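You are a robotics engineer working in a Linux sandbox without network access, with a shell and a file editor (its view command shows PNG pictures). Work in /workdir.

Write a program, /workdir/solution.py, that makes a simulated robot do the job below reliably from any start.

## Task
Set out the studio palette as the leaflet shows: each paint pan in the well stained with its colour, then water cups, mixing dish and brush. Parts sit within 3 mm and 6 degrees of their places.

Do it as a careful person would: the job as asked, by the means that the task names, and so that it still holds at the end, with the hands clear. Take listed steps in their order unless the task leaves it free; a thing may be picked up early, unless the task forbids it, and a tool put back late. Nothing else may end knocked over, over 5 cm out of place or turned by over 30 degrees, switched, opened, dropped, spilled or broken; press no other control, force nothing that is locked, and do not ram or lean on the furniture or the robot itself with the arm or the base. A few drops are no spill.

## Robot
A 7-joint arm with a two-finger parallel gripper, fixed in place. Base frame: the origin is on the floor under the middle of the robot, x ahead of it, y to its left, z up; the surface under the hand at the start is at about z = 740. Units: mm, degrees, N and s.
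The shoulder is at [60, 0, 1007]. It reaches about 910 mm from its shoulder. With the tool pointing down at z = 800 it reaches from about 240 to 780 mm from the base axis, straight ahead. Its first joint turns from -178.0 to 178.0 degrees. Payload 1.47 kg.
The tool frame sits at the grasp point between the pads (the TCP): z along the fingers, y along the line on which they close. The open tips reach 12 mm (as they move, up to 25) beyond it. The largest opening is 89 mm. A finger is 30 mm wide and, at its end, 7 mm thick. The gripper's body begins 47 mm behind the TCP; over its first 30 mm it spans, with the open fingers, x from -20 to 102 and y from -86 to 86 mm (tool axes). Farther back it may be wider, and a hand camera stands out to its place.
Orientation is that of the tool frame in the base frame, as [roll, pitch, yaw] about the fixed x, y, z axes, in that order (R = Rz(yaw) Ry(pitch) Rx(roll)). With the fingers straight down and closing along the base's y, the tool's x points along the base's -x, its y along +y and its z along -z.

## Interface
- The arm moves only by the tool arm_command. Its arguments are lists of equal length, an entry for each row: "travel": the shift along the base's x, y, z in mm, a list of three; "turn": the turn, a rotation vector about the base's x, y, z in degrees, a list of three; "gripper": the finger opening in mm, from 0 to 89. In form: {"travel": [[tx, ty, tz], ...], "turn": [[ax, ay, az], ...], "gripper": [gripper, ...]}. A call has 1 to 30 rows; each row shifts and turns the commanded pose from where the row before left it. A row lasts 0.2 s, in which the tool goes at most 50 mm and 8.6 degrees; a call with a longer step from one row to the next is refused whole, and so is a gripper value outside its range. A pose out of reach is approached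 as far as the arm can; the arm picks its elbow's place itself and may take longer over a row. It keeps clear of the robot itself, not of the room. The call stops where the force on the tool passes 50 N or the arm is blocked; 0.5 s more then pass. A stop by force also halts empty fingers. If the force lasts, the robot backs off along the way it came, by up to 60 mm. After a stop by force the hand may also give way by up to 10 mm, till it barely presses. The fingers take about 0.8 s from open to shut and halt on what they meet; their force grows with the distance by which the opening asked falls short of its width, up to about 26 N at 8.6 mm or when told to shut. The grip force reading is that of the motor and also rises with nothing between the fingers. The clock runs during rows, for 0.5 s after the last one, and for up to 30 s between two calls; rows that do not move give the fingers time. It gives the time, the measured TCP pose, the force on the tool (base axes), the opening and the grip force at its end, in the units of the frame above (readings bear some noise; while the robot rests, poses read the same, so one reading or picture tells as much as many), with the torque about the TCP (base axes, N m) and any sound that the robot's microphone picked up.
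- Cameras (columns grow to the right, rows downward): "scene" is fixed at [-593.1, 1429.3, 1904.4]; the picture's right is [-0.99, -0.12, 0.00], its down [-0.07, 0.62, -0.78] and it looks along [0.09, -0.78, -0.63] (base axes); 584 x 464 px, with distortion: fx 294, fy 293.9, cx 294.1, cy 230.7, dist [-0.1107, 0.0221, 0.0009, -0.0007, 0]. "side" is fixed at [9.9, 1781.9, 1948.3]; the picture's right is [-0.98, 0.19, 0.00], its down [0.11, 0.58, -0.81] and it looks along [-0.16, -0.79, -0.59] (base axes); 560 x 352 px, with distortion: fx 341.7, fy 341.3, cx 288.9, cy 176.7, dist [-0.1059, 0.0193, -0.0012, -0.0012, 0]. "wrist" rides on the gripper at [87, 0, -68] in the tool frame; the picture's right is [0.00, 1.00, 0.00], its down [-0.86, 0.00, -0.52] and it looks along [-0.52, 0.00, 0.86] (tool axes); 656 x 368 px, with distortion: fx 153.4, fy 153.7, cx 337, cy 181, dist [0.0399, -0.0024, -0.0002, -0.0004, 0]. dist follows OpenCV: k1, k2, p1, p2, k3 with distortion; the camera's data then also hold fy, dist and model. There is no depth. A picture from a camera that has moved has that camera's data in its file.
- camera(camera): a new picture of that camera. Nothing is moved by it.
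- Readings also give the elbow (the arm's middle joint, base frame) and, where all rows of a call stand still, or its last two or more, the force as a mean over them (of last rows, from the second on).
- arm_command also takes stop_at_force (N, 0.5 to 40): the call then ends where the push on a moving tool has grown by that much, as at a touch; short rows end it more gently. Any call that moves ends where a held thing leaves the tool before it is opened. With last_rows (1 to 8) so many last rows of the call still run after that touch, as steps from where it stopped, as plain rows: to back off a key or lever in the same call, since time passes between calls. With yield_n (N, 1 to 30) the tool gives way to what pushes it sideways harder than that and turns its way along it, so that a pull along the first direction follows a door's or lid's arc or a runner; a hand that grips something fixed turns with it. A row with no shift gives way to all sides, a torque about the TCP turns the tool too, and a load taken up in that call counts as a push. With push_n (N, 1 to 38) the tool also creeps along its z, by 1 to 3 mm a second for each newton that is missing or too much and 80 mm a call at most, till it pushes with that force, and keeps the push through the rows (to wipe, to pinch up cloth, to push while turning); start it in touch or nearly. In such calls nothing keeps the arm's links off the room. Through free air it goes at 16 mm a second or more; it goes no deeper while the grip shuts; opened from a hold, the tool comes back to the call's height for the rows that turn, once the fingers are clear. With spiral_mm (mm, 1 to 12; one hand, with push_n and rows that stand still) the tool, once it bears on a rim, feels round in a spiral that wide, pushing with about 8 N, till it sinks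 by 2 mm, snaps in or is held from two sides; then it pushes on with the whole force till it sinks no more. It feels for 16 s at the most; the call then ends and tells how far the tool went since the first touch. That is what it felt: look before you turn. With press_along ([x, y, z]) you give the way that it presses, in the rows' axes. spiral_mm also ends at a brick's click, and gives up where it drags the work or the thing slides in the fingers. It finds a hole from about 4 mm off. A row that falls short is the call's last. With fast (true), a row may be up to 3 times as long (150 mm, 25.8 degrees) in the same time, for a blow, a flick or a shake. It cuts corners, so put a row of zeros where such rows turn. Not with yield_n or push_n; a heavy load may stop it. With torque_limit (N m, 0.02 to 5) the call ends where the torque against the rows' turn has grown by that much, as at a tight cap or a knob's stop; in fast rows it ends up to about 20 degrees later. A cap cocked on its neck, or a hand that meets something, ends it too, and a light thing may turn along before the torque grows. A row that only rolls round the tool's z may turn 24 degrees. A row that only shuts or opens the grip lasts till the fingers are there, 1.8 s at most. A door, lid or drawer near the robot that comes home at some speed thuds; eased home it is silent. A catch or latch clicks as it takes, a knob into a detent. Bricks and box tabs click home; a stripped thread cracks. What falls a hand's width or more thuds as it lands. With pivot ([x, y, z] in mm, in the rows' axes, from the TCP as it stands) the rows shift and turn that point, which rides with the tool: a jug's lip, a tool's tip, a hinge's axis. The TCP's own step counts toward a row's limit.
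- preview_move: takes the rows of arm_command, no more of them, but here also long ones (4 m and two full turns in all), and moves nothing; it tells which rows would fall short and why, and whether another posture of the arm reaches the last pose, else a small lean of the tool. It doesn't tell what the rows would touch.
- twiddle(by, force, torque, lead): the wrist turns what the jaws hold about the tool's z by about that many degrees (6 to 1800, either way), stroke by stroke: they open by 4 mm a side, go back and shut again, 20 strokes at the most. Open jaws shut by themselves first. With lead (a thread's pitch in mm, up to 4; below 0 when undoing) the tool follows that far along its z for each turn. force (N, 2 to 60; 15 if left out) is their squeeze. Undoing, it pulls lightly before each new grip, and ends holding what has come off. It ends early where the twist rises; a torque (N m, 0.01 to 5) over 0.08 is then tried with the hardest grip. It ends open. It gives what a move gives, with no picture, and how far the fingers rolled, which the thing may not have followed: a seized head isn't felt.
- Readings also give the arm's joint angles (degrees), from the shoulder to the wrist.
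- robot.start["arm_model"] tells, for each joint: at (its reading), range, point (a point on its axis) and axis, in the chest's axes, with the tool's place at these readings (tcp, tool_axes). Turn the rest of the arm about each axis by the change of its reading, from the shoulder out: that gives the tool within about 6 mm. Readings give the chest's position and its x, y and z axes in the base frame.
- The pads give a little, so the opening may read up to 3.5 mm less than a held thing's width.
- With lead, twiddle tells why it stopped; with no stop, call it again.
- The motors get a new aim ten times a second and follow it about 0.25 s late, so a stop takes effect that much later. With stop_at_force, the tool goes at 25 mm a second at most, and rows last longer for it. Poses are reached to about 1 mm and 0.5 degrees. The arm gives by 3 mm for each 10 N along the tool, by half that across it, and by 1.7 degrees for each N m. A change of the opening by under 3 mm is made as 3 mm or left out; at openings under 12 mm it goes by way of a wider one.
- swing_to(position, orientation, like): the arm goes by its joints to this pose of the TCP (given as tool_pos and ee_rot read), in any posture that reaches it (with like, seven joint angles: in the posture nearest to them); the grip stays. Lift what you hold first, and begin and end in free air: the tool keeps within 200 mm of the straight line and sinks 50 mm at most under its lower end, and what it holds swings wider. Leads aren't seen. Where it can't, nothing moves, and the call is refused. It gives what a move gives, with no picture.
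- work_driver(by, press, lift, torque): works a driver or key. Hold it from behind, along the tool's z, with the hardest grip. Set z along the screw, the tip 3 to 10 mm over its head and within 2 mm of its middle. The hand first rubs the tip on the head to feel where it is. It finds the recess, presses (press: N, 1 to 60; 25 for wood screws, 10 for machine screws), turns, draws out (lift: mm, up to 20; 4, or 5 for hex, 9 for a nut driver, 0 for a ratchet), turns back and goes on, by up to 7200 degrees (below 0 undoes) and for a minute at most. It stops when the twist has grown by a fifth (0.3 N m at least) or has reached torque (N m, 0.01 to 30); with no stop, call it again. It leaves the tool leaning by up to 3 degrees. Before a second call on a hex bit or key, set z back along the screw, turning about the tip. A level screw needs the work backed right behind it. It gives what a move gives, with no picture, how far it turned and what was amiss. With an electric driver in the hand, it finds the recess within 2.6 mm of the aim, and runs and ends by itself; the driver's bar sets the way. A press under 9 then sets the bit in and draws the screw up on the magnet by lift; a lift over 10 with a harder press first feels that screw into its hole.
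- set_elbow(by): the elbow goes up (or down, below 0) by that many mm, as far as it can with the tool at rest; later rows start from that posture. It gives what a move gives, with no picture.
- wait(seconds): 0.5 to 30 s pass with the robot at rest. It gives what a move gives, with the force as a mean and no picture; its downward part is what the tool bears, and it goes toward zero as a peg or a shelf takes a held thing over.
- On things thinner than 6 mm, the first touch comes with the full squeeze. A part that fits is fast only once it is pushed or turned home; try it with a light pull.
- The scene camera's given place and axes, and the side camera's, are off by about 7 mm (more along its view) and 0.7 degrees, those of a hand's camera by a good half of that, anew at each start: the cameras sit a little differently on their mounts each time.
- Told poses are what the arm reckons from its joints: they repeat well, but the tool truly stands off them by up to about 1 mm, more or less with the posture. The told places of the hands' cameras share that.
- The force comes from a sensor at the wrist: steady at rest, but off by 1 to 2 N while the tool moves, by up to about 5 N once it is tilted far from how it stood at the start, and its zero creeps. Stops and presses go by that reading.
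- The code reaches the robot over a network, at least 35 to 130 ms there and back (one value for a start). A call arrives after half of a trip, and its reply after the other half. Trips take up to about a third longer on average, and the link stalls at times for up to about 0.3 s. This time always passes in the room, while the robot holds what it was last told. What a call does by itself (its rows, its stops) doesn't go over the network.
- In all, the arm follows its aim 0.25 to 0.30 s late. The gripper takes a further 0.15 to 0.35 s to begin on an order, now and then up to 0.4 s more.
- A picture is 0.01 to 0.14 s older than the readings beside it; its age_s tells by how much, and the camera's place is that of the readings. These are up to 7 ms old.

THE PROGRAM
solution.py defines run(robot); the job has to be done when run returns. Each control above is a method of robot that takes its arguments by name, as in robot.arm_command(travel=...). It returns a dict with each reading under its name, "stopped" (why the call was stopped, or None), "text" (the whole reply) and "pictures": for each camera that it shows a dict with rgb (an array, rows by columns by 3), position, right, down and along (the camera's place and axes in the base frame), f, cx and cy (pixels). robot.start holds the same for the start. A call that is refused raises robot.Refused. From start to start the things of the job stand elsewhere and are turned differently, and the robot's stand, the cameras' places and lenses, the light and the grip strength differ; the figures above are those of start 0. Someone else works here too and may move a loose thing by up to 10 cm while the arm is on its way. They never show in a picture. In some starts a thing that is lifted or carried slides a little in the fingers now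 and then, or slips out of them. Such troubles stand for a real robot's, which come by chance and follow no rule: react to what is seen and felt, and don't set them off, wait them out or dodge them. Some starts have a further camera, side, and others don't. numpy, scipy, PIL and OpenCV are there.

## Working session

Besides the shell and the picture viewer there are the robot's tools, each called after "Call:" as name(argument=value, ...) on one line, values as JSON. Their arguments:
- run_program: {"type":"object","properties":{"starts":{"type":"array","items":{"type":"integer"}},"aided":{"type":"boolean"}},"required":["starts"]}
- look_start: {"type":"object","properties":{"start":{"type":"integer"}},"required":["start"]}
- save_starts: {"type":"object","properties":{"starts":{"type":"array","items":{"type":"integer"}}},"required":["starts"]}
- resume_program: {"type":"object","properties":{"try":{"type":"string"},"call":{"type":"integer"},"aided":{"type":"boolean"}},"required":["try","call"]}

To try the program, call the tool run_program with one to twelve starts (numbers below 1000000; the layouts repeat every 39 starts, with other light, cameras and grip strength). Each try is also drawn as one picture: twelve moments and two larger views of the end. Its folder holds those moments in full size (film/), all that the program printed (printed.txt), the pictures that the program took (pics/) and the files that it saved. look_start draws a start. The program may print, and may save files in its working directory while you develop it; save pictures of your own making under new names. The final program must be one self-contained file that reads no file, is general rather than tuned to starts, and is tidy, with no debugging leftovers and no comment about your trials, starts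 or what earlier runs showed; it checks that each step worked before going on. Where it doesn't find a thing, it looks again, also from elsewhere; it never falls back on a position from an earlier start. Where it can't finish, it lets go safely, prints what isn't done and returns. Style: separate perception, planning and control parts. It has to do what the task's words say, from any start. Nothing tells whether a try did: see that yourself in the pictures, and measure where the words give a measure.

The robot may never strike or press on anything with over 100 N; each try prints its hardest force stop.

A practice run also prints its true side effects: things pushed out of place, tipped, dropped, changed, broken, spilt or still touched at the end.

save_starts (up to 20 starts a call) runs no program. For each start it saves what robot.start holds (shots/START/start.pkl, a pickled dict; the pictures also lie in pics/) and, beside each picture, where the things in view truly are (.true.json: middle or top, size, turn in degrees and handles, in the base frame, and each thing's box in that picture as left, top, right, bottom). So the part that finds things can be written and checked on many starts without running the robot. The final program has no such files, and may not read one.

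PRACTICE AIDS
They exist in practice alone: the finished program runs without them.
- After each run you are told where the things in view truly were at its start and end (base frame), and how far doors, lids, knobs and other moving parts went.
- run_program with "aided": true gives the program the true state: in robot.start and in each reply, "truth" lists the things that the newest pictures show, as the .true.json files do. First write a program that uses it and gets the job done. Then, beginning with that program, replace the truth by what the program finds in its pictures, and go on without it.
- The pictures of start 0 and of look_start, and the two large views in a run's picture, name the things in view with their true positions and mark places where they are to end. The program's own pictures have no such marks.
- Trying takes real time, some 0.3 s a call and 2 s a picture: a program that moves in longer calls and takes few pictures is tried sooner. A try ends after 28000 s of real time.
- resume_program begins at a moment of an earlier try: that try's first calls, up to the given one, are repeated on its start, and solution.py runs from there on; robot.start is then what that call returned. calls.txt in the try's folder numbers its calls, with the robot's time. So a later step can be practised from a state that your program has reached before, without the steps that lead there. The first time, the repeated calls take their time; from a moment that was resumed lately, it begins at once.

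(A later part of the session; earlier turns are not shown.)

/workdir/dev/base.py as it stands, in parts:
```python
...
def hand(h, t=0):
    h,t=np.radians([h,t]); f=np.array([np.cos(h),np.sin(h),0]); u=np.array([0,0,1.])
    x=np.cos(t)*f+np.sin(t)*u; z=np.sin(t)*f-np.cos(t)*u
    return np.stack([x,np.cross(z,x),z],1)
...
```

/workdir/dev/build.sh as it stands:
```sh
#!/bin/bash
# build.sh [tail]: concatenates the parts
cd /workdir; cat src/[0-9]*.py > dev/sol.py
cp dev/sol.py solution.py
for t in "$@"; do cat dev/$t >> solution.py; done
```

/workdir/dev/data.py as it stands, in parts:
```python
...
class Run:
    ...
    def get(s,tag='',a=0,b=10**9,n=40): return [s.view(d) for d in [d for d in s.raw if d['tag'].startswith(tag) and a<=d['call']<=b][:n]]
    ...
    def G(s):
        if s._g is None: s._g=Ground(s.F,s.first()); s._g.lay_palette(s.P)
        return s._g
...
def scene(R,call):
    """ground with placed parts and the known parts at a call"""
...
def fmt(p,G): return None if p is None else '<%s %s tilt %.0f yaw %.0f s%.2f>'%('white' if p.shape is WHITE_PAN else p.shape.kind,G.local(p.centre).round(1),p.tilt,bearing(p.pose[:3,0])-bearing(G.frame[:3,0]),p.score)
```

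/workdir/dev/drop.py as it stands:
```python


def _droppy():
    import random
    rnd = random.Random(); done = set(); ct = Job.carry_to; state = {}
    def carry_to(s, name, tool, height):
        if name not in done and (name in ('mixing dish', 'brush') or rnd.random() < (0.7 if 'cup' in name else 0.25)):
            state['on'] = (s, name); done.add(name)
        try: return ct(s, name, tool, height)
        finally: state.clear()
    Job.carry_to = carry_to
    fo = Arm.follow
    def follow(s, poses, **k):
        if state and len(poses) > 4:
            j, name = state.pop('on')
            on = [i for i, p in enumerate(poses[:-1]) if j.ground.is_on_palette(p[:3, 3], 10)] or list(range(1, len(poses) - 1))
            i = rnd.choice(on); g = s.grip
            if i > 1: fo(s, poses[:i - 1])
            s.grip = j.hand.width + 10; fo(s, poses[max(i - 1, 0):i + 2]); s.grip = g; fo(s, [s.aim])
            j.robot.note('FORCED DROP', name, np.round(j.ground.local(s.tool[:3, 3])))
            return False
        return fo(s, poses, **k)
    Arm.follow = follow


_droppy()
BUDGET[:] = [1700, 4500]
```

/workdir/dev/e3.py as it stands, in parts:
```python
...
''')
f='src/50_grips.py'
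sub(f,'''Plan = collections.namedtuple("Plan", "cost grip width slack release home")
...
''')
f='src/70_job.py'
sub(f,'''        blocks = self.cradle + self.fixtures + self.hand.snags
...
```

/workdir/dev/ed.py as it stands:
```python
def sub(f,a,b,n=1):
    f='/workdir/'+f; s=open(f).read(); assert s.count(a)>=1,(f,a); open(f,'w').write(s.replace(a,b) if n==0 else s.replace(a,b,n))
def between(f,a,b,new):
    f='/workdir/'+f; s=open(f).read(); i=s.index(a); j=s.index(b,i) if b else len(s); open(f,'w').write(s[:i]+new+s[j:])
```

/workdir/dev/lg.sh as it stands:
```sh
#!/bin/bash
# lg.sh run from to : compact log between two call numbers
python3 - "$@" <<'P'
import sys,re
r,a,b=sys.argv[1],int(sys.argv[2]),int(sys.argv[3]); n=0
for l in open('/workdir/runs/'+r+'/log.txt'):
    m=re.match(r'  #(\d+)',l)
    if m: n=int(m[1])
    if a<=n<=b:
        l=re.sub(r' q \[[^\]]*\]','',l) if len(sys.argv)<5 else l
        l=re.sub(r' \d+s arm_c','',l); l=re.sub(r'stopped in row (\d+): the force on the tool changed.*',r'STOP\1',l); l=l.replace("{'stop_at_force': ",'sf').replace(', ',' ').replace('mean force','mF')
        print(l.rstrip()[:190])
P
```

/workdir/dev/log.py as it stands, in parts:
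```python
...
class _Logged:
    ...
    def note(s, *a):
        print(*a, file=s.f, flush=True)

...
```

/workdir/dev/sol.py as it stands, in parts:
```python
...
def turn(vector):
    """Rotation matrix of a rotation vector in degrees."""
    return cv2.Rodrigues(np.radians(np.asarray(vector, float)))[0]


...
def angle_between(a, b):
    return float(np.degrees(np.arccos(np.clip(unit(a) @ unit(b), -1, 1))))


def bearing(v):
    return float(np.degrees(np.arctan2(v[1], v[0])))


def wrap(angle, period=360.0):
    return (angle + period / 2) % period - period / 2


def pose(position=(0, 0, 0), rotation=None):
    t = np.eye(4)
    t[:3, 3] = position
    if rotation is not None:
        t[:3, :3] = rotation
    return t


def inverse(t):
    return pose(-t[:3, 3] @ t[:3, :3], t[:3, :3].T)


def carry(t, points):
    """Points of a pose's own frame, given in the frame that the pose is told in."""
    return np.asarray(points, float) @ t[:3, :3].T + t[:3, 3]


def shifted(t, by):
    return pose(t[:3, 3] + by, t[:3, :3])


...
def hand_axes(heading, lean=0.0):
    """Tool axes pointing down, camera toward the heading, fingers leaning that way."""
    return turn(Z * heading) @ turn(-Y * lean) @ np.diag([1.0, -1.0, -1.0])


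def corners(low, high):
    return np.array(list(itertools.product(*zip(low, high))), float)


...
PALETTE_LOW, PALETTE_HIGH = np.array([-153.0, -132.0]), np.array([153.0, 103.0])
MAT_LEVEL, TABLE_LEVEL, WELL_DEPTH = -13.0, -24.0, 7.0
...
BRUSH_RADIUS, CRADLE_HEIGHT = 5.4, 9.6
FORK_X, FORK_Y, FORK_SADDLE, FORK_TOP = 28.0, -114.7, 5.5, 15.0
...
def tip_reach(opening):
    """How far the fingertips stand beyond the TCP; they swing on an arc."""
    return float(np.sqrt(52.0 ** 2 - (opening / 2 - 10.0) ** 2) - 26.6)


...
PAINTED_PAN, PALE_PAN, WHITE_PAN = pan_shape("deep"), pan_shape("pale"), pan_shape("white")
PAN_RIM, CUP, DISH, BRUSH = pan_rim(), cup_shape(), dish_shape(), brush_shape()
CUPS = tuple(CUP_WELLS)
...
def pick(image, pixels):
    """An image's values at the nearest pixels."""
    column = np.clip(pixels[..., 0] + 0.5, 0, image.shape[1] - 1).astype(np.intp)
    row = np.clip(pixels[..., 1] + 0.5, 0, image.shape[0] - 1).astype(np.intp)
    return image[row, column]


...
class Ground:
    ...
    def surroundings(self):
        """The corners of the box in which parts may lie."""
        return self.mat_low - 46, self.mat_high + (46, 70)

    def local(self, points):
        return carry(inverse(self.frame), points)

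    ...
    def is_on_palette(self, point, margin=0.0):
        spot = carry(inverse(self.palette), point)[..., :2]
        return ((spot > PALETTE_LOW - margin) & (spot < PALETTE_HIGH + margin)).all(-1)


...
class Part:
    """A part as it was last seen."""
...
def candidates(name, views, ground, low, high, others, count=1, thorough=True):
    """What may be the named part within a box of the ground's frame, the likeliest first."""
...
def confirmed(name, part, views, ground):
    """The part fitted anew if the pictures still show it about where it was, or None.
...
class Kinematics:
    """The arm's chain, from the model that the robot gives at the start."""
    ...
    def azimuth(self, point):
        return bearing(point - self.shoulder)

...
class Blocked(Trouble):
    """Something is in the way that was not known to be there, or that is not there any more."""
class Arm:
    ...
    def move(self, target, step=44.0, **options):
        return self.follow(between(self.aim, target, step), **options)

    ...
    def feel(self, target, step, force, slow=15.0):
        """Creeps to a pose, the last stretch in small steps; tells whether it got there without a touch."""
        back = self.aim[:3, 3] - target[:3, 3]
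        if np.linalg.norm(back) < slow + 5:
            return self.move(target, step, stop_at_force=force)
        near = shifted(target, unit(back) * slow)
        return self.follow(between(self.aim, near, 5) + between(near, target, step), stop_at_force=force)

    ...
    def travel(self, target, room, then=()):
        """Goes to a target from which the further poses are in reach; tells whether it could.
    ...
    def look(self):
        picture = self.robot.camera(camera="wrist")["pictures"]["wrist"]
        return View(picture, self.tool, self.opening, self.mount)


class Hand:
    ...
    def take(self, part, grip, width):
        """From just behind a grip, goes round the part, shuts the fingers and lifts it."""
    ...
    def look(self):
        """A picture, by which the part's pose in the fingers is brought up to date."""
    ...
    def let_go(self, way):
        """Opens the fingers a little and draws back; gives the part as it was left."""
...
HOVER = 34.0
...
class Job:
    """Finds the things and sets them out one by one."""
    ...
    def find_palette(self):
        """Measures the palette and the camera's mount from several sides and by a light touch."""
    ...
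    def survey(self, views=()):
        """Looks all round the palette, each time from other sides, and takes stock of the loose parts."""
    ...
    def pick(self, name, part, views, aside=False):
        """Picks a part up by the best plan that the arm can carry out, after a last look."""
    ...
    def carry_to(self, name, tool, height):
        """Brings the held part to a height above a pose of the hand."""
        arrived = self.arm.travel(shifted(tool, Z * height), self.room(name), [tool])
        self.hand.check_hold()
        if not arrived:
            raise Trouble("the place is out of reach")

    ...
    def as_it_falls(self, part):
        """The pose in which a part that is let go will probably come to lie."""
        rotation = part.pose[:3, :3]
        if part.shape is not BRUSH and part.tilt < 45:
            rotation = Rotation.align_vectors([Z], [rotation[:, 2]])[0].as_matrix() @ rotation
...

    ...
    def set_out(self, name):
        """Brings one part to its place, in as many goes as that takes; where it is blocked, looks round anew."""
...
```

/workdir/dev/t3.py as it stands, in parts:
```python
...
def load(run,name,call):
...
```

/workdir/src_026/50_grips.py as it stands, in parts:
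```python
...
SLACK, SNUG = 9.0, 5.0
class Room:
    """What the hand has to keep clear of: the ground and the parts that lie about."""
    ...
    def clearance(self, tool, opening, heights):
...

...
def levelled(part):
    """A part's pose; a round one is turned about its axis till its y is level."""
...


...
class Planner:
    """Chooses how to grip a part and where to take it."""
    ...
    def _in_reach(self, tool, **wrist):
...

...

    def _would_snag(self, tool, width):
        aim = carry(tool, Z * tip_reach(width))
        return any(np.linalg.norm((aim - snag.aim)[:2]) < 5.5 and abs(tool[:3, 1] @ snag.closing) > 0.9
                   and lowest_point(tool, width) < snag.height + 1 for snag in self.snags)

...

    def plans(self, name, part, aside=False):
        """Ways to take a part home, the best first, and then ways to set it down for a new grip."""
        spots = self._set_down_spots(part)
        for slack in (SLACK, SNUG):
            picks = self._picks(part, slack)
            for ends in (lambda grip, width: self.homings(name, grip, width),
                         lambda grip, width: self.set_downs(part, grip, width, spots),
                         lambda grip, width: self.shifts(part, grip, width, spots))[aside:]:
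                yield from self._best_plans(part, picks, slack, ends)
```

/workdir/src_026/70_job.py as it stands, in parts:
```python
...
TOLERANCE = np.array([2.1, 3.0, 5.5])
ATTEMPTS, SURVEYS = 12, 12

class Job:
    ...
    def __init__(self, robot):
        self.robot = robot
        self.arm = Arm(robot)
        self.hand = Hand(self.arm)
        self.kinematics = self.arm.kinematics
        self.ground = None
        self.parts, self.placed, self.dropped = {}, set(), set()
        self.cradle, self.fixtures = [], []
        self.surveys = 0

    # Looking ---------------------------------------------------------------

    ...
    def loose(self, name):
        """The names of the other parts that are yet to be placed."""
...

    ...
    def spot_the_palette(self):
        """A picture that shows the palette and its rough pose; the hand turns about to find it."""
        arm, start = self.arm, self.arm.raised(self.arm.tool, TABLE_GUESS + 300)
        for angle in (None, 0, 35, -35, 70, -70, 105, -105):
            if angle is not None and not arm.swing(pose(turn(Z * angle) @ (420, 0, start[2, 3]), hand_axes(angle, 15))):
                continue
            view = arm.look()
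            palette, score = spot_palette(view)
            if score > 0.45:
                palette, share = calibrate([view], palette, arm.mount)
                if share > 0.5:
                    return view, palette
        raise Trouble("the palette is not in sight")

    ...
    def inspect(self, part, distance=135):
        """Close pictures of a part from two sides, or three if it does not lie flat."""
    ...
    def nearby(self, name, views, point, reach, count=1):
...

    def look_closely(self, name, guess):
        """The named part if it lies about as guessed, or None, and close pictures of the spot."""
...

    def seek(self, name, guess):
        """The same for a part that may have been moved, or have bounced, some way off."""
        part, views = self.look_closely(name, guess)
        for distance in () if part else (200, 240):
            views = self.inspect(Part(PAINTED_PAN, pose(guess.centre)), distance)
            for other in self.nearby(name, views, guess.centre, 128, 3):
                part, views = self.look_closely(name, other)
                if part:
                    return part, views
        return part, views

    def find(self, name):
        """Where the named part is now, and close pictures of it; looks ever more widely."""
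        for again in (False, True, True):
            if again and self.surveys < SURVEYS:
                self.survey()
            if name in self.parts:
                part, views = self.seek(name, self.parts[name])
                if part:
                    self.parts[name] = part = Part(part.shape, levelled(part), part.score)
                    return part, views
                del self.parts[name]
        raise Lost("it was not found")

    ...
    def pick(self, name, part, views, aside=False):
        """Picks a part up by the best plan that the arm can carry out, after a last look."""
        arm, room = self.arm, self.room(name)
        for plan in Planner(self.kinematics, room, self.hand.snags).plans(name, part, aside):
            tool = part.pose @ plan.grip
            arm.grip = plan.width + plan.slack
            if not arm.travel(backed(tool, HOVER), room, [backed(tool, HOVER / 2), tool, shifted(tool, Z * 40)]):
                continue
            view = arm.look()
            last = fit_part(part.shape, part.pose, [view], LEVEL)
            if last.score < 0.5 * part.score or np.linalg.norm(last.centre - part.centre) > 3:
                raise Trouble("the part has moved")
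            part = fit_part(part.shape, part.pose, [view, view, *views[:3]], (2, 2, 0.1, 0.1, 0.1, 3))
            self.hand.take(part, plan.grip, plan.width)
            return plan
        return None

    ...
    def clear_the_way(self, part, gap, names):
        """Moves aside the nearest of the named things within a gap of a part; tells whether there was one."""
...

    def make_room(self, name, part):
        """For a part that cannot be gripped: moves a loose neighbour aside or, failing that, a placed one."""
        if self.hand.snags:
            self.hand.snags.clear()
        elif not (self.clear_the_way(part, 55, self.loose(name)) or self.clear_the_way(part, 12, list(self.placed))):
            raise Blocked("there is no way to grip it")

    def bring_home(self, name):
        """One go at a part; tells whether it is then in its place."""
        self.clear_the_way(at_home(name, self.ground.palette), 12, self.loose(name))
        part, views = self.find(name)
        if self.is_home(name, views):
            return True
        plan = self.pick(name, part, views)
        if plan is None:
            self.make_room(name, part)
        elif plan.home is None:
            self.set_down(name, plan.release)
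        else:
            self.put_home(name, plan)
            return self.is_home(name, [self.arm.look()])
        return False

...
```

```bash
cd /workdir/dev; python3 - <<'E'
from ed import *
J='src/70_job.py'
sub(J, '''        self.surveys = 0

''', '''        self.surveys = self.failed_grips = 0

''')
between(J, '    def seek(self, name, guess):', '    def find(self, name):', '''    def seek(self, name, guess):
        """The same for a part that may have moved some way off; after a failed grip the guess does not come first."""
        for distance in (200, None, 240) if self.failed_grips else (None, 200, 240):
            views = distance and self.inspect(Part(PAINTED_PAN, pose(guess.centre)), distance)
            for other in self.nearby(name, views, guess.centre, 128, 3) if distance else [guess]:
                part, views = self.look_closely(name, other)
                if part:
                    return part, views
        return None, []

''')
sub(J, '''        for plan in Planner(self.kinematics, room, self.hand.snags).plans(name, part, aside):
''', '''        slacks = (SLACK, SNUG) if self.failed_grips < PATIENCE else (SLACK,)
        for plan in Planner(self.kinematics, room, self.hand.snags).plans(name, part, slacks, aside):
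''')
sub(J, '''            view = arm.look()
            last = fit_part''', '''            self.failed_grips += 1
            view = arm.look()
            last = fit_part''')
sub(J, '''            self.hand.take(part, plan.grip, plan.width)
''', '''            self.hand.take(part, plan.grip, plan.width)
            self.failed_grips = 0
''')
between(J, '    def make_room(self, name, part):', '    def bring_home(self, name):', '''    def push_out(self, name, part):
        """Pushes a brush that lies against the palette lengthwise into the open; tells whether it could."""
        arm, room = self.arm, self.room(name)
        if part.shape is not BRUSH or self.ground.is_on_palette(part.centre):
            return False
        for first, last in Planner(self.kinematics, room).pushes(part):
            arm.grip = 0.0
            if arm.travel(shifted(first, Z * HOVER), room, [first, last]):
                start = arm.aim
                if arm.feel(first, 2.5, 4, 10):
                    arm.move(last, 5, stop_at_force=4)
                    self.parts[name] = Part(BRUSH, shifted(part.pose, (arm.aim - first)[:3, 3]))
                arm.move(shifted(arm.aim, Z * HOVER))
                return True
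        return False

    def make_room(self, name, part):
        """For a part that cannot be gripped: moves it or a neighbour, or else forgets what seemed to be in the way."""
        stuck, self.failed_grips = not self.failed_grips, 0
        if not (self.push_out(name, part) or self.clear_the_way(part, 55, self.loose(name))
                or self.clear_the_way(part, 12, list(self.placed))) and stuck:
            self.hand.snags.clear()
            self.fixtures.clear()
            raise Blocked("there is no way to grip it")

''')
sub(J, '''                start = arm.aim
''', '')
sub(J, '''        self.hand.snags.clear()
        last_survey''', '''        self.hand.snags.clear()
        self.failed_grips = 0
        last_survey''')
sub(J, 'ATTEMPTS, SURVEYS = 12, 12', 'ATTEMPTS, SURVEYS, PATIENCE = 14, 12, 2')
P='src/50_grips.py'
sub(P, '''    def plans(self, name, part, aside=False):''', '''    def plans(self, name, part, slacks, aside=False):''')
sub(P, '''        for slack in (SLACK, SNUG):
            picks''', '''        for slack in slacks:
            picks''')
sub(P, '''    def _would_snag(self, tool, width):''', '''    def pushes(self, brush):
        """The first and last poses of shut fingers that push a brush along its length past the palette's corner."""
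        axis = bearing(brush.pose[:3, 2])
        for aside, angle in itertools.product((0, 2, -2, 4, -4, 6, -6), (180, 178, 182, 0, -2, 2)):
            along, across, _ = turn(Z * (axis + angle)).T
            outward = self.kinematics.azimuth(brush.centre)
            first = pose(brush.centre - along * (BRUSH.radius + 22) + across * aside + Z * (tip_reach(0) - 3),
                         hand_axes(outward + wrap(axis + angle - outward, 180)))
            last = shifted(first, along * (PALETTE_HIGH[0] + 60 - (brush.centre - self.room.hub) @ along))
            if (all(self.room.clearance(tool, 0, self.room.snug) > 0.7 for tool in between(first, last, 15))
                    and self._in_reach(first) and self._in_reach(last)):
                yield first, last

    def _would_snag(self, tool, width):''')
E
./build.sh; export OMP_NUM_THREADS=1; cat > t55.py <<'E'
from data import *
st=pickle.load(open(glob.glob('/workdir/shots/*/start.pkl')[0],'rb')); K=Kinematics(st)
R=Run('026_start71'); G,parts,placed=scene(R,1045); vs=R.get('',1224,1229); loc=np.array((0,111.))
b=candidates('brush',vs,G,loc-10,loc+10,[])[0]; print(fmt(b,G),(b.pose[:3,2]@G.frame[:3,:3]).round(3))
axes = pose(carry(G.frame,(0,143,2)), G.frame[:3,:3]); cradle = [carry(axes, corners((x - 5, -14, -10), (x + 5, 14, 6))) for x in (-FORK_X, FORK_X)]
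for dy in (0,-2,-3,2):
    bb=Part(BRUSH,shifted(b.pose,G.frame[:3,1]*dy)); t0=time.time()
    L=list(Planner(K,Room(G,[p for n,p in parts.items() if n!='brush'],cradle)).pushes(bb)); print(dy,len(L),[(G.local(a[:3,3]).round(),G.local(c[:3,3]).round()) for a,c in L[:2]],round(time.time()-t0,1))
R=Run('026_start97'); G,parts,placed=scene(R,847); vs=R.get('',847,856); loc=np.array((250,219.))
p=candidates('first cup',vs,G,loc-10,loc+10,[])[0]; print(fmt(p,G),fmt(confirmed('first cup',p,vs,G),G)); p=Part(p.shape,levelled(p),p.score)
for pl in itertools.islice(Planner(K,Room(G,[q for n,q in parts.items() if 'cup' not in n])).plans('first cup',p,(SLACK,SNUG)),4):
    print(round(pl.cost,1),pl.slack,'lean %.0f'%angle_between((p.pose@pl.grip)[:3,2],-Z),'rel lean %.0f'%angle_between(pl.release[:3,2],-Z),'tilt %.0f'%Part(CUP,pl.release@inverse(pl.grip)).tilt)
vs=R.get('survey',883,926); print(len(vs),[fmt(p,G) for p in candidates('first cup',vs,G,*G.surroundings(),[q for n,q in parts.items() if 'cup' not in n],6)])
vs=R.get('',775,783); print(len(vs),[fmt(p,G) for p in candidates('first cup',vs,G,np.array([100,34]),np.array([356,290]),[q for n,q in parts.items() if 'cup' not in n],3)])
R=Run('022_start178'); G,parts,placed=scene(R,100); vs=R.first(); g=[p for p in candidates(CUPS[0],vs,G,*G.surroundings(),[p for n,p in parts.items() if n not in CUPS],6,False) if p.tilt>170][0]
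for a in range(70,100,6):
    V=R.get('seek',a,a+6)
    if V: print(a,fmt(g,G),fmt(confirmed(CUPS[0],g,V,G),G))
E
python3 t55.py
```

```text
<brush [ -3.1 111.2  -7.6] tilt 90 yaw 89 s0.60> [ 1.    -0.012  0.   ]
0 6 [(array([-110.,  117.,   14.]), array([107., 114.,  14.])), (array([104., 114.,  14.]), array([-105.,  116.,   14.]))] 0.3
-2 2 [(array([-110.,  117.,   14.]), array([107., 114.,  14.])), (array([104., 114.,  14.]), array([-105.,  116.,   14.]))] 0.1
-3 0 [] 0.1
2 6 [(array([-110.,  117.,   14.]), array([107., 114.,  14.])), (array([104., 114.,  14.]), array([-105.,  116.,   14.]))] 0.2
<cup [251.  219.2  -7. ] tilt 180 yaw -89 s0.42> <cup [251.  219.2  -7. ] tilt 180 yaw 270 s0.42>
5.2 9.0 lean 15 rel lean 60 tilt 105
5.3 9.0 lean 15 rel lean 60 tilt 105
5.3 9.0 lean 15 rel lean 60 tilt 105
5.3 9.0 lean 15 rel lean 60 tilt 105
14 ['<cup [340.3 214.   -5. ] tilt 90 yaw 179 s0.28>', '<cup [251.1 218.8  -7. ] tilt 180 yaw -89 s0.26>', '<cup [-51.1 131.5   6. ] tilt 90 yaw 197 s0.18>', '<cup [ 72.3 126.8  18.8] tilt 86 yaw 112 s0.19>', '<cup [414.3 160.2   1.4] tilt 111 yaw 188 s0.22>', '<cup [-63.2  57.2  27.3] tilt 90 yaw -42 s0.29>']
3 ['<cup [251.3 218.9  -7. ] tilt 180 yaw -88 s0.37>', '<cup [335.3 214.3  -5. ] tilt 90 yaw 183 s0.26>', '<cup [125.2  46.4  16.1] tilt 96 yaw 90 s0.28>']
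76 <cup [296.  155.6   4. ] tilt 180 yaw -90 s0.24> <cup [296.2 155.6   4. ] tilt 0 yaw 90 s0.36>
82 <cup [296.  155.6   4. ] tilt 180 yaw -90 s0.24> <cup [294.5 157.4   4. ] tilt 0 yaw 90 s0.49>
88 <cup [296.  155.6   4. ] tilt 180 yaw -90 s0.24> <cup [296.4 155.7   4. ] tilt 0 yaw 90 s0.39>
94 <cup [296.  155.6   4. ] tilt 180 yaw -90 s0.24> <cup [295.5 156.    4. ] tilt 0 yaw 90 s0.46>
```

```bash
cd /workdir/dev; python3 - <<'E'
from ed import *
P='src/50_grips.py'
between(P, '    def pushes(self, brush):', '    def _would_snag(self, tool, width):', '''    def pushes(self, brush):
        """The first and last poses of shut fingers that push a brush along the palette's edge, past its corner."""
        palette = self.room.ground.palette
        (x, y, z), handle = carry(inverse(palette), brush.centre), brush.pose[:3, 2] @ palette[:3, 0]
        y = max(y, PALETTE_HIGH[1] + 11.5) if y > 0 else min(y, PALETTE_LOW[1] - 11.5)
        outward = self.kinematics.azimuth(brush.centre)
        axes = hand_axes(outward + wrap(bearing(palette[:3, 0]) - outward, 180))
        for side in (handle, -handle) if abs(handle) > 0.98 else ():
            first, last = (pose(carry(palette, (along, y, z + tip_reach(0) - 3)), axes)
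                           for along in (x + side * (BRUSH.radius + 22), -side * (PALETTE_HIGH[0] - 45)))
            if (all(self.room.clearance(tool, 0, self.room.snug) > 0.7 for tool in between(first, last, 15))
                    and self._in_reach(first) and self._in_reach(last)):
                yield first, last

''')
E
./build.sh; export OMP_NUM_THREADS=1; python3 t55.py | head -5
cat > x4.py <<'E'


def _scenario():
    def work(s):
        s.survey(s.find_palette())
        name = 'brush'
        for side in (1, -1):
            part, views = s.find(name); plan = s.pick(name, part, views)
            P = s.ground.palette; y = PALETTE_HIGH[1] + 17.5 if side > 0 else PALETTE_LOW[1] - 17.5
            where = P @ pose((20 * side, y, MAT_LEVEL + BRUSH_RADIUS + 14), plan.home[:3, :3]) if plan.home is not None else None
            tool = where @ plan.grip; s.carry_to(name, tool, 20); s.arm.move(tool)
            s.arm.move(shifted(tool, -P[:3, 1] * side * 10.5), 5)
            p = s.hand.let_go(Z); s.parts[name] = Part(BRUSH, s.as_it_falls(p)); s.dropped.add(name)
            s.set_out(name)
            s.robot.note('SCENARIO', side, name in s.placed); print(side, name in s.placed)
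    Job.work = work


_scenario()
E
./build.sh log.py trace.py x4.py
```

```text
<brush [ -3.1 111.2  -7.6] tilt 90 yaw 89 s0.60> [ 1.    -0.012  0.   ]
0 2 [(array([104., 114.,  14.]), array([-108.,  114.,   14.])), (array([-110.,  114.,   14.]), array([108., 114.,  14.]))] 0.1
-2 2 [(array([104., 114.,  14.]), array([-108.,  114.,   14.])), (array([-110.,  114.,   14.]), array([108., 114.,  14.]))] 0.1
-3 2 [(array([104., 114.,  14.]), array([-108.,  114.,   14.])), (array([-110.,  114.,   14.]), array([108., 114.,  14.]))] 0.1
2 2 [(array([104., 114.,  14.]), array([-108.,  114.,   14.])), (array([-110.,  114.,   14.]), array([108., 114.,  14.]))] 0.1
```

Call:
run_program(starts=[0,8])

```text
start 0: the program ran to its end; ended at 533 s after 405 calls; force stops 0; side effects: none; picture: runs/027_start0/film.png
truly, at the start (base frame, mm): green paint pan middle [374.0, -117.0, 759.0], turned -11.0 degrees; teal paint pan middle [345.0, -197.0, 759.0], turned 137.0 degrees; blue paint pan middle [510.0, -211.0, 759.0], turned -123.0 degrees; black paint pan middle [295.0, 426.0, 759.0], turned 88.0 degrees; grey paint pan middle [404.0, -221.0, 759.0], turned -17.0 degrees; brown paint pan middle [286.0, 508.0, 756.0], turned 143.0 degrees; purple paint pan middle [259.0, 143.0, 757.0], turned 129.0 degrees; pink paint pan middle [586.0, 335.0, 759.0], turned 26.0 degrees; red paint pan middle [607.0, -137.0, 759.0], turned 146.0 degrees; orange paint pan middle [269.0, -60.0, 759.0], turned -141.0 degrees; gold paint pan middle [516.0, -160.0, 759.0], turned -90.0 degrees; yellow paint pan middle [369.0, 493.0, 759.0], turned -86.0 degrees; beige paint pan middle [390.0, 397.0, 759.0], turned -99.0 degrees; white paint pan middle [465.0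, -75.0, 759.0], turned -81.0 degrees; mixing dish middle [479.0, 430.0, 766.0], turned -83.0 degrees; small water cup middle [569.0, -72.0, 768.0], turned 162.0 degrees
truly, at the end (base frame, mm): green paint pan middle [374.0, -117.0, 759.0], turned -11.0 degrees; teal paint pan middle [345.0, -197.0, 759.0], turned 137.0 degrees; blue paint pan middle [510.0, -211.0, 759.0], turned -123.0 degrees; black paint pan middle [295.0, 426.0, 759.0], turned 88.0 degrees; grey paint pan middle [404.0, -221.0, 759.0], turned -17.0 degrees; brown paint pan middle [286.0, 508.0, 756.0], turned 143.0 degrees; purple paint pan middle [325.0, 349.0, 759.0], turned 143.0 degrees; pink paint pan middle [586.0, 335.0, 759.0], turned 26.0 degrees; red paint pan middle [607.0, -137.0, 759.0], turned 146.0 degrees; orange paint pan middle [269.0, -60.0, 759.0], turned -141.0 degrees; gold paint pan middle [516.0, -160.0, 759.0], turned -90.0 degrees; yellow paint pan middle [369.0, 493.0, 759.0], turned -87.0 degrees; beige paint pan middle [392.0, 396.0, 759.0], turned -101.0 degrees; white paint pan middle [517.0, -117.0, 759.0], turned -80.0 degrees; mixing dish middle [479.0, 430.0, 766.0], turned -83.0 degrees; small water cup middle [569.0, -72.0, 768.0], turned 162.0 degrees
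1 True
-1 False
Not set out: grey pan, black pan, blue pan, teal pan, green pan, white pan, beige pan, purple pan, brown pan, yellow pan, gold pan, orange pan, red pan, pink pan, first cup, second cup, mixing dish, brush.
1103s #405 cleared 55 #211; bring_home:brush there is no way to grip it #217; survey missing [] #274; bring_home:brush there is no way to grip it #280; survey missing [] #337; bring_home:brush there is no way to grip it #343; bring_home:brush there is no way to grip it #349; bring_home:brush there is no way to grip it #355; bring_home:brush there is no way to grip it #361; bring_home:brush there is no way to

start 8: the program ran to its end; ended at 477 s after 361 calls; force stops 0; side effects: none; picture: runs/027_start8/film.png
truly, at the start (base frame, mm): green paint pan middle [558.0, 279.0, 759.0], turned -135.0 degrees; teal paint pan middle [451.0, 216.0, 759.0], turned 50.0 degrees; blue paint pan middle [583.0, 221.0, 753.0], turned -21.0 degrees; black paint pan middle [93.0, 530.0, 759.0], turned -53.0 degrees; grey paint pan middle [482.0, 293.0, 759.0], turned 64.0 degrees; brown paint pan middle [249.0, 796.0, 759.0], turned -103.0 degrees; purple paint pan middle [145.0, 619.0, 759.0], turned -41.0 degrees; pink paint pan middle [-18.0, 619.0, 759.0], turned -135.0 degrees; red paint pan middle [272.0, 320.0, 759.0], turned 86.0 degrees; orange paint pan middle [371.0, 230.0, 759.0], turned 100.0 degrees; gold paint pan middle [664.0, 293.0, 748.0], turned -49.0 degrees; yellow paint pan middle [60.0, 764.0, 759.0], turned 67.0 degrees; beige paint pan middle [101.0, 663.0, 759.0], turned -54.0 degrees; white paint pan middle [614.0, 483.0, 755.0], turned 10.0 degrees; mixing dish middle [180.0, 739.0, 766.0], turned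 -41.0 degrees; small water cup middle [648.0, 425.0, 768.0], turned -153.0 degrees
truly, at the end (base frame, mm): green paint pan middle [558.0, 279.0, 759.0], turned -135.0 degrees; teal paint pan middle [451.0, 216.0, 759.0], turned 50.0 degrees; blue paint pan middle [583.0, 221.0, 753.0], turned -22.0 degrees; black paint pan middle [77.0, 542.0, 759.0], turned -16.0 degrees; grey paint pan middle [482.0, 293.0, 759.0], turned 64.0 degrees; brown paint pan middle [249.0, 796.0, 759.0], turned -103.0 degrees; purple paint pan middle [145.0, 619.0, 759.0], turned -41.0 degrees; pink paint pan middle [-18.0, 619.0, 759.0], turned -135.0 degrees; red paint pan middle [272.0, 320.0, 759.0], turned 86.0 degrees; orange paint pan middle [371.0, 230.0, 759.0], turned 100.0 degrees; gold paint pan middle [664.0, 293.0, 748.0], turned -49.0 degrees; yellow paint pan middle [60.0, 764.0, 759.0], turned 67.0 degrees; beige paint pan middle [101.0, 663.0, 759.0], turned -54.0 degrees; white paint pan middle [614.0, 483.0, 755.0], turned 11.0 degrees; mixing dish middle [180.0, 739.0, 766.0], turned -41.0 degrees; small water cup middle [648.0, 425.0, 768.0], turned -153.0 degrees
1 True
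-1 True
Not set out: grey pan, black pan, blue pan, teal pan, green pan, white pan, beige pan, purple pan, brown pan, yellow pan, gold pan, orange pan, red pan, pink pan, first cup, second cup, mixing dish.
903s #361 survey missing [] #316
```

```bash
cd /workdir/dev; F='off \|palette_nearby\|lay_palette\|shot\|free_the_hand\|clear_the_way False\|^=\|look_closely\|confirmed\|candidates\|is_home\|>>> seek'; ./lg.sh 027_start0 105 220 | grep -v "$F" | grep -v "^  #[0-9]* [0-9]*  " | cut -c1-150 | head -70; echo =====;  ./lg.sh 027_start8 105 361 | grep -v "$F" | grep -v "^  #[0-9]* [0-9]*  \|sf4} .*w 1[05]\|sf4} .*w 20" | cut -c1-150 | head -60
```

```text
<<< seek [<brush [19.6 112.0 -7.6] tilt 90 yaw 270 s0.43> [V V V V]]
>>> pick [brush <brush [19.6 112.0 -7.6] tilt 90 yaw 5 s0.43> [V V V V]] #116 254s
<<< pick None
  #119 9 sf4} [559.3 4.0 776.4] [-179.9 0.0 89.9] F [0.2 0.3 -0.1] w 0.0 19.6
  #120 30 sf4} [559.6 154.3 777.6] [-179.9 0.0 89.9] F [0.2 -0.2 -0.1] w 0.0 20.3
  #121 17 sf4} [559.6 239.3 777.7] [-179.9 -0.1 89.9] F [0.3 -0.2 -0.1] w 0.0 20.1
<< bring_home False
>> bring_home [brush] #122 284s
<<< seek [<brush [-208.2 112.6 -7.7] tilt 90 yaw 90 s0.56> [V V]]
>>> pick [brush <brush [-208.2 112.6 -7.7] tilt 90 yaw -69 s0.56> [V V]] #128 292s
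>>>> take [<brush [-208.6 112.8 -7.7] tilt 90 yaw 180 s0.60> [-21.7 0.0 -44.0] 10.80] #131 296s
  #133 8 sf4} [559.1 383.7 777.1] [-180.0 0.1 -90.1] F [0.4 0.0 0.0] w 19.2 0.0
<<<< take None [44.7 0.0 20.8]
<<< pick <plan 5.5 w11+9 tz[1.0 -0.0 -0.0] stage lean 0>
>>> set_down [brush [298.8 315.4 778.0]] #135 302s
  #138 13 sf3} [298.5 315.8 781.1] [179.9 -0.1 52.9] F [0.3 -0.6 0.5] w 11.2 26.1 STOP10
<<< set_down None
<< bring_home False
>> bring_home [brush] #141 320s
<<< seek [<brush [-219.2 -118.4 -5.3] tilt 86 yaw 187 s0.48> [V V]]
>>> pick [brush <brush [-219.2 -118.4 -5.3] tilt 86 yaw 141 s0.48> [V V]] #147 328s
>>>> take [<brush [-219.0 -118.8 -5.3] tilt 86 yaw 141 s0.37> [-21.7 0.0 0.0] 10.80] #150 333s
  #152 8 sf4} [325.3 348.4 779.9] [179.8 -3.5 51.2] F [0.7 0.3 0.0] w 20.0 0.1
<<<< take None [0.4 0.0 21.4]
<<< pick <plan 1.0 w11+9 tz[1.0 -0.0 -0.0] home>
>>> put_home [brush <plan 1.0 w11+9 tz[1.0 -0.0 -0.0] home>] #154 341s
<<<< look V held [-0.4  0.  -0. ] p0.0 | firm 0.51 slid 0.61 [-0.5 -0.  -4. ] p3.0
  #159 11 sf4} [331.2 129.9 796.1] [179.9 0.0 -89.7] F [0.5 -0.3 -0.2] w 10.8 25.6
<<<< lower -0.05
<<< put_home None
<<<< sits_right True brush [<brush [0.2 -114.2 10.9] tilt 90 yaw 0 s0.64>] [0.4 0.  0.3]
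<< bring_home True
< set_out None
SCENARIO 1 True
> seek [brush <brush [0.5 -114.7 10.9] tilt 90 yaw 0 s0.00>] #163 360s
< seek [<brush [3.0 -115.3 10.1] tilt 90 yaw -90 s0.63> [V V]]
> pick [brush <brush [3.0 -115.3 10.1] tilt 90 yaw -0 s0.63> [V V]] #169 368s
>> take [<brush [3.4 -114.7 10.1] tilt 90 yaw 179 s0.66> [-19.2 0.0 0.0] 10.80] #172 372s
  #174 8 sf4} [330.6 126.8 793.0] [-179.9 0.1 90.4] F [0.4 -0.2 -0.2] w 19.6 0.1
<< take None [0.4 0.0 19.0]
< pick <plan 0.2 w11+9 tz[1.0 -0.0 -0.0] home>
> set_out [brush] #183 392s
>> bring_home [brush] #183 392s
<<< seek [<brush [-20.1 -142.6 -7.7] tilt 90 yaw 90 s0.60> [V V]]
>>> pick [brush <brush [-20.1 -142.6 -7.7] tilt 90 yaw 41 s0.60> [V V]] #189 401s
<<< pick None
<<<< seek [<pan [-12.6 -186.2 -6.6] tilt 29 yaw 220 s0.65> [V V V]]
>>>> pick [purple <pan [-12.6 -186.2 -6.6] tilt 29 yaw 220 s0.65> [V V V]] #198 416s
>>>>> take [<pan [-12.7 -186.2 -6.6] tilt 29 yaw 220 s0.65> [0.0 -5.1 22.8] 26.00] #201 431s
  #203 8 sf4} [250.9 147.0 779.1] [160.6 7.6 37.1] F [-0.4 -0.3 1.4] w 30.8 0.0
<<<<< take None [7.1 0.0 22.5]
<<<< pick <plan 2.5 w26+5 tz[0.0 0.5 -0.87] stage lean 20>
>>>> set_down [purple [326.0 351.3 785.1]] #205 439s
  #208 13 sf3} [326.7 351.8 785.7] [-180.0 20.0 53.0] F [-0.5 -0.6 1.0] w 26.0 26.0 STOP12
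<<<< set_down None
<<< clear_the_way True
<< bring_home False
>> bring_home [brush] #211 454s
<<< seek [<brush [-20.2 -142.7 -7.7] tilt 90 yaw 90 s0.61> [V V]]
>>> pick [brush <brush [-20.2 -142.7 -7.7] tilt 90 yaw 67 s0.61> [V V]] #217 461s
<<< pick None
!! bring_home TROUBLE there is no way to grip it
>> survey [] #217 462s
=====
<<< seek [<brush [20.3 108.9 -3.5] tilt 86 yaw -85 s0.41> [V V V V]]
>>> pick [brush <brush [20.3 108.9 -3.5] tilt 86 yaw -1 s0.41> [V V V V]] #116 266s
<<< pick None
  #119 9 sf4} [348.7 654.2 781.5] [-180.0 0.0 134.9] F [-0.5 0.0 -0.3] w 0.0 22.2
  #120 30 sf4} [379.7 623.4 781.4] [180.0 0.1 134.8] F [-0.6 -0.1 0.0] w 0.0 22.1 STOP11
<< bring_home False
>> bring_home [brush] #121 282s
<<< seek [<brush [48.1 120.7 -7.6] tilt 90 yaw 100 s0.54> [V V V V]]
>>> pick [brush <brush [48.1 120.7 -7.6] tilt 90 yaw 3 s0.54> [V V V V]] #133 298s
>>>> take [<brush [48.3 120.9 -7.6] tilt 90 yaw 192 s0.46> [-21.7 0.0 54.0] 10.80] #136 304s
<<<< take None [53.5 0.0 21.1]
<<< pick <plan 5.7 w11+5 tz[1.0 -0.0 -0.0] home>
>>> put_home [brush <plan 5.7 w11+5 tz[1.0 -0.0 -0.0] home>] #140 311s
<<<< look V held [0.2 0.2 2.8] p-0.6 | firm 0.53 slid 0.69 [0.2 0.2 2.8] p-0.6
<<<< lower -0.42
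<<< put_home None
<<<< sits_right True brush [<brush [0.3 -114.6 10.9] tilt 90 yaw -0 s0.67>] [0.3 0.  0.1]
<< bring_home True
< set_out None
SCENARIO 1 True
> seek [brush <brush [0.5 -114.7 10.9] tilt 90 yaw -0 s0.00>] #149 326s
< seek [<brush [0.3 -115.0 12.2] tilt 91 yaw 93 s0.70> [V V]]
> pick [brush <brush [0.3 -115.0 12.2] tilt 91 yaw 180 s0.70> [V V]] #155 335s
>> take [<brush [0.8 -114.8 12.2] tilt 91 yaw 180 s0.70> [-19.2 0.0 0.0] 10.80] #158 342s
  #160 8 sf4} [247.7 429.0 793.7] [180.0 -0.4 135.0] F [-0.5 0.1 -0.1] w 19.9 0.0
<< take None [0.9 0.0 18.5]
< pick <plan 0.3 w11+9 tz[1.0 -0.0 -0.0] home>
> set_out [brush] #169 362s
>> bring_home [brush] #169 362s
<<< seek [<brush [-22.2 -143.4 -7.7] tilt 90 yaw -89 s0.61> [V V]]
>>> pick [brush <brush [-22.2 -143.4 -7.7] tilt 90 yaw 56 s0.61> [V V]] #175 370s
<<< pick None
  #178 9 sf4} [286.4 350.8 776.5] [-179.9 -0.1 135.1] F [-0.5 0.0 -0.1] w 0.0 21.9
  #179 30 sf4} [181.3 455.8 776.9] [-179.9 -0.1 135.1] F [-0.4 -0.2 0.1] w 0.0 21.9
  #180 9 sf4} [150.0 487.2 776.7] [-179.9 -0.1 135.1] F [-0.5 0.1 -0.2] w 0.0 21.8
<< bring_home False
>> bring_home [brush] #181 401s
<<< seek [None []]
>>> survey [] #259 542s
<<< survey None
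<<< seek [<brush [-204.1 -125.3 -7.8] tilt 90 yaw -109 s0.60> [V V]]
>>> pick [brush <brush [-204.1 -125.3 -7.8] tilt 90 yaw 44 s0.60> [V V]] #322 847s
>>>> take [<brush [-203.9 -125.3 -7.7] tilt 90 yaw 161 s0.62> [-21.7 0.0 -22.0] 10.80] #325 851s
  #327 8 sf4} [86.3 588.5 777.7] [-180.0 0.0 116.1] F [-0.8 -0.1 0.1] w 19.1 0.0
<<<< take None [-22.4 0.0 22.5]
<<< pick <plan 4.2 w11+9 tz[1.0 -0.0 -0.0] stage lean 0>
>>> set_down [brush [625.8 371.1 777.1]] #329 856s
  #332 14 sf3} [625.2 371.3 777.2] [179.9 0.1 33.3] F [-0.9 -0.1 0.5] w 10.7 26.6 STOP12
<<< set_down None
<< bring_home False
>> bring_home [brush] #335 871s
<<< seek [<brush [304.1 89.9 -7.6] tilt 90 yaw -11 s0.61> [V V]]
>>> pick [brush <brush [304.1 89.9 -7.6] tilt 90 yaw -101 s0.61> [V V]] #341 877s
>>>> take [<brush [304.2 89.8 -7.6] tilt 90 yaw 69 s0.61> [-21.7 0.0 0.0] 10.80] #344 880s
  #346 8 sf4} [606.8 359.4 777.3] [-179.9 -0.2 33.4] F [-0.5 0.1 0.2] w 19.9 0.0
<<<< take None [-0.0 0.0 21.9]
<<< pick <plan 0.6 w11+9 tz[1.0 -0.0 -0.0] home>
>>> put_home [brush <plan 0.6 w11+9 tz[1.0 -0.0 -0.0] home>] #348 886s
<<<< look V held [0.1 0.  0.1] p0.1 | firm 0.55 slid 0.71 [-1.2  0.2  2.5] p-0.4
<<<< look V held [0.1 0.  0.1] p0.2 | firm 0.57 slid 0.71 [-1.3  0.2  2.4] p-0.5
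```

```bash
cd /workdir/dev; python3 - <<'E'
s=open('drop.py').read()
s=s.replace("(name in ('mixing dish', 'brush') or rnd.random() < (0.7 if 'cup' in name else 0.25))","(name == 'brush' or rnd.random() < (0.8 if 'cup' in name else 0.0))")
s=s.replace("on = [i for i, p in enumerate(poses[:-1]) if j.ground.is_on_palette(p[:3, 3], 10)] or list(range(1, len(poses) - 1))","on = list(range(1, len(poses) - 2))")
s=s.replace("if i > 1: fo(s, poses[:i - 1])","if i > 1 and not fo(s, poses[:i - 1]): return False")
s=s.replace("[1700, 4500]","[1500, 3800]")
open('drop.py','w').write(s)
E
./build.sh log.py trace.py drop.py
```

```text
(no output)
```

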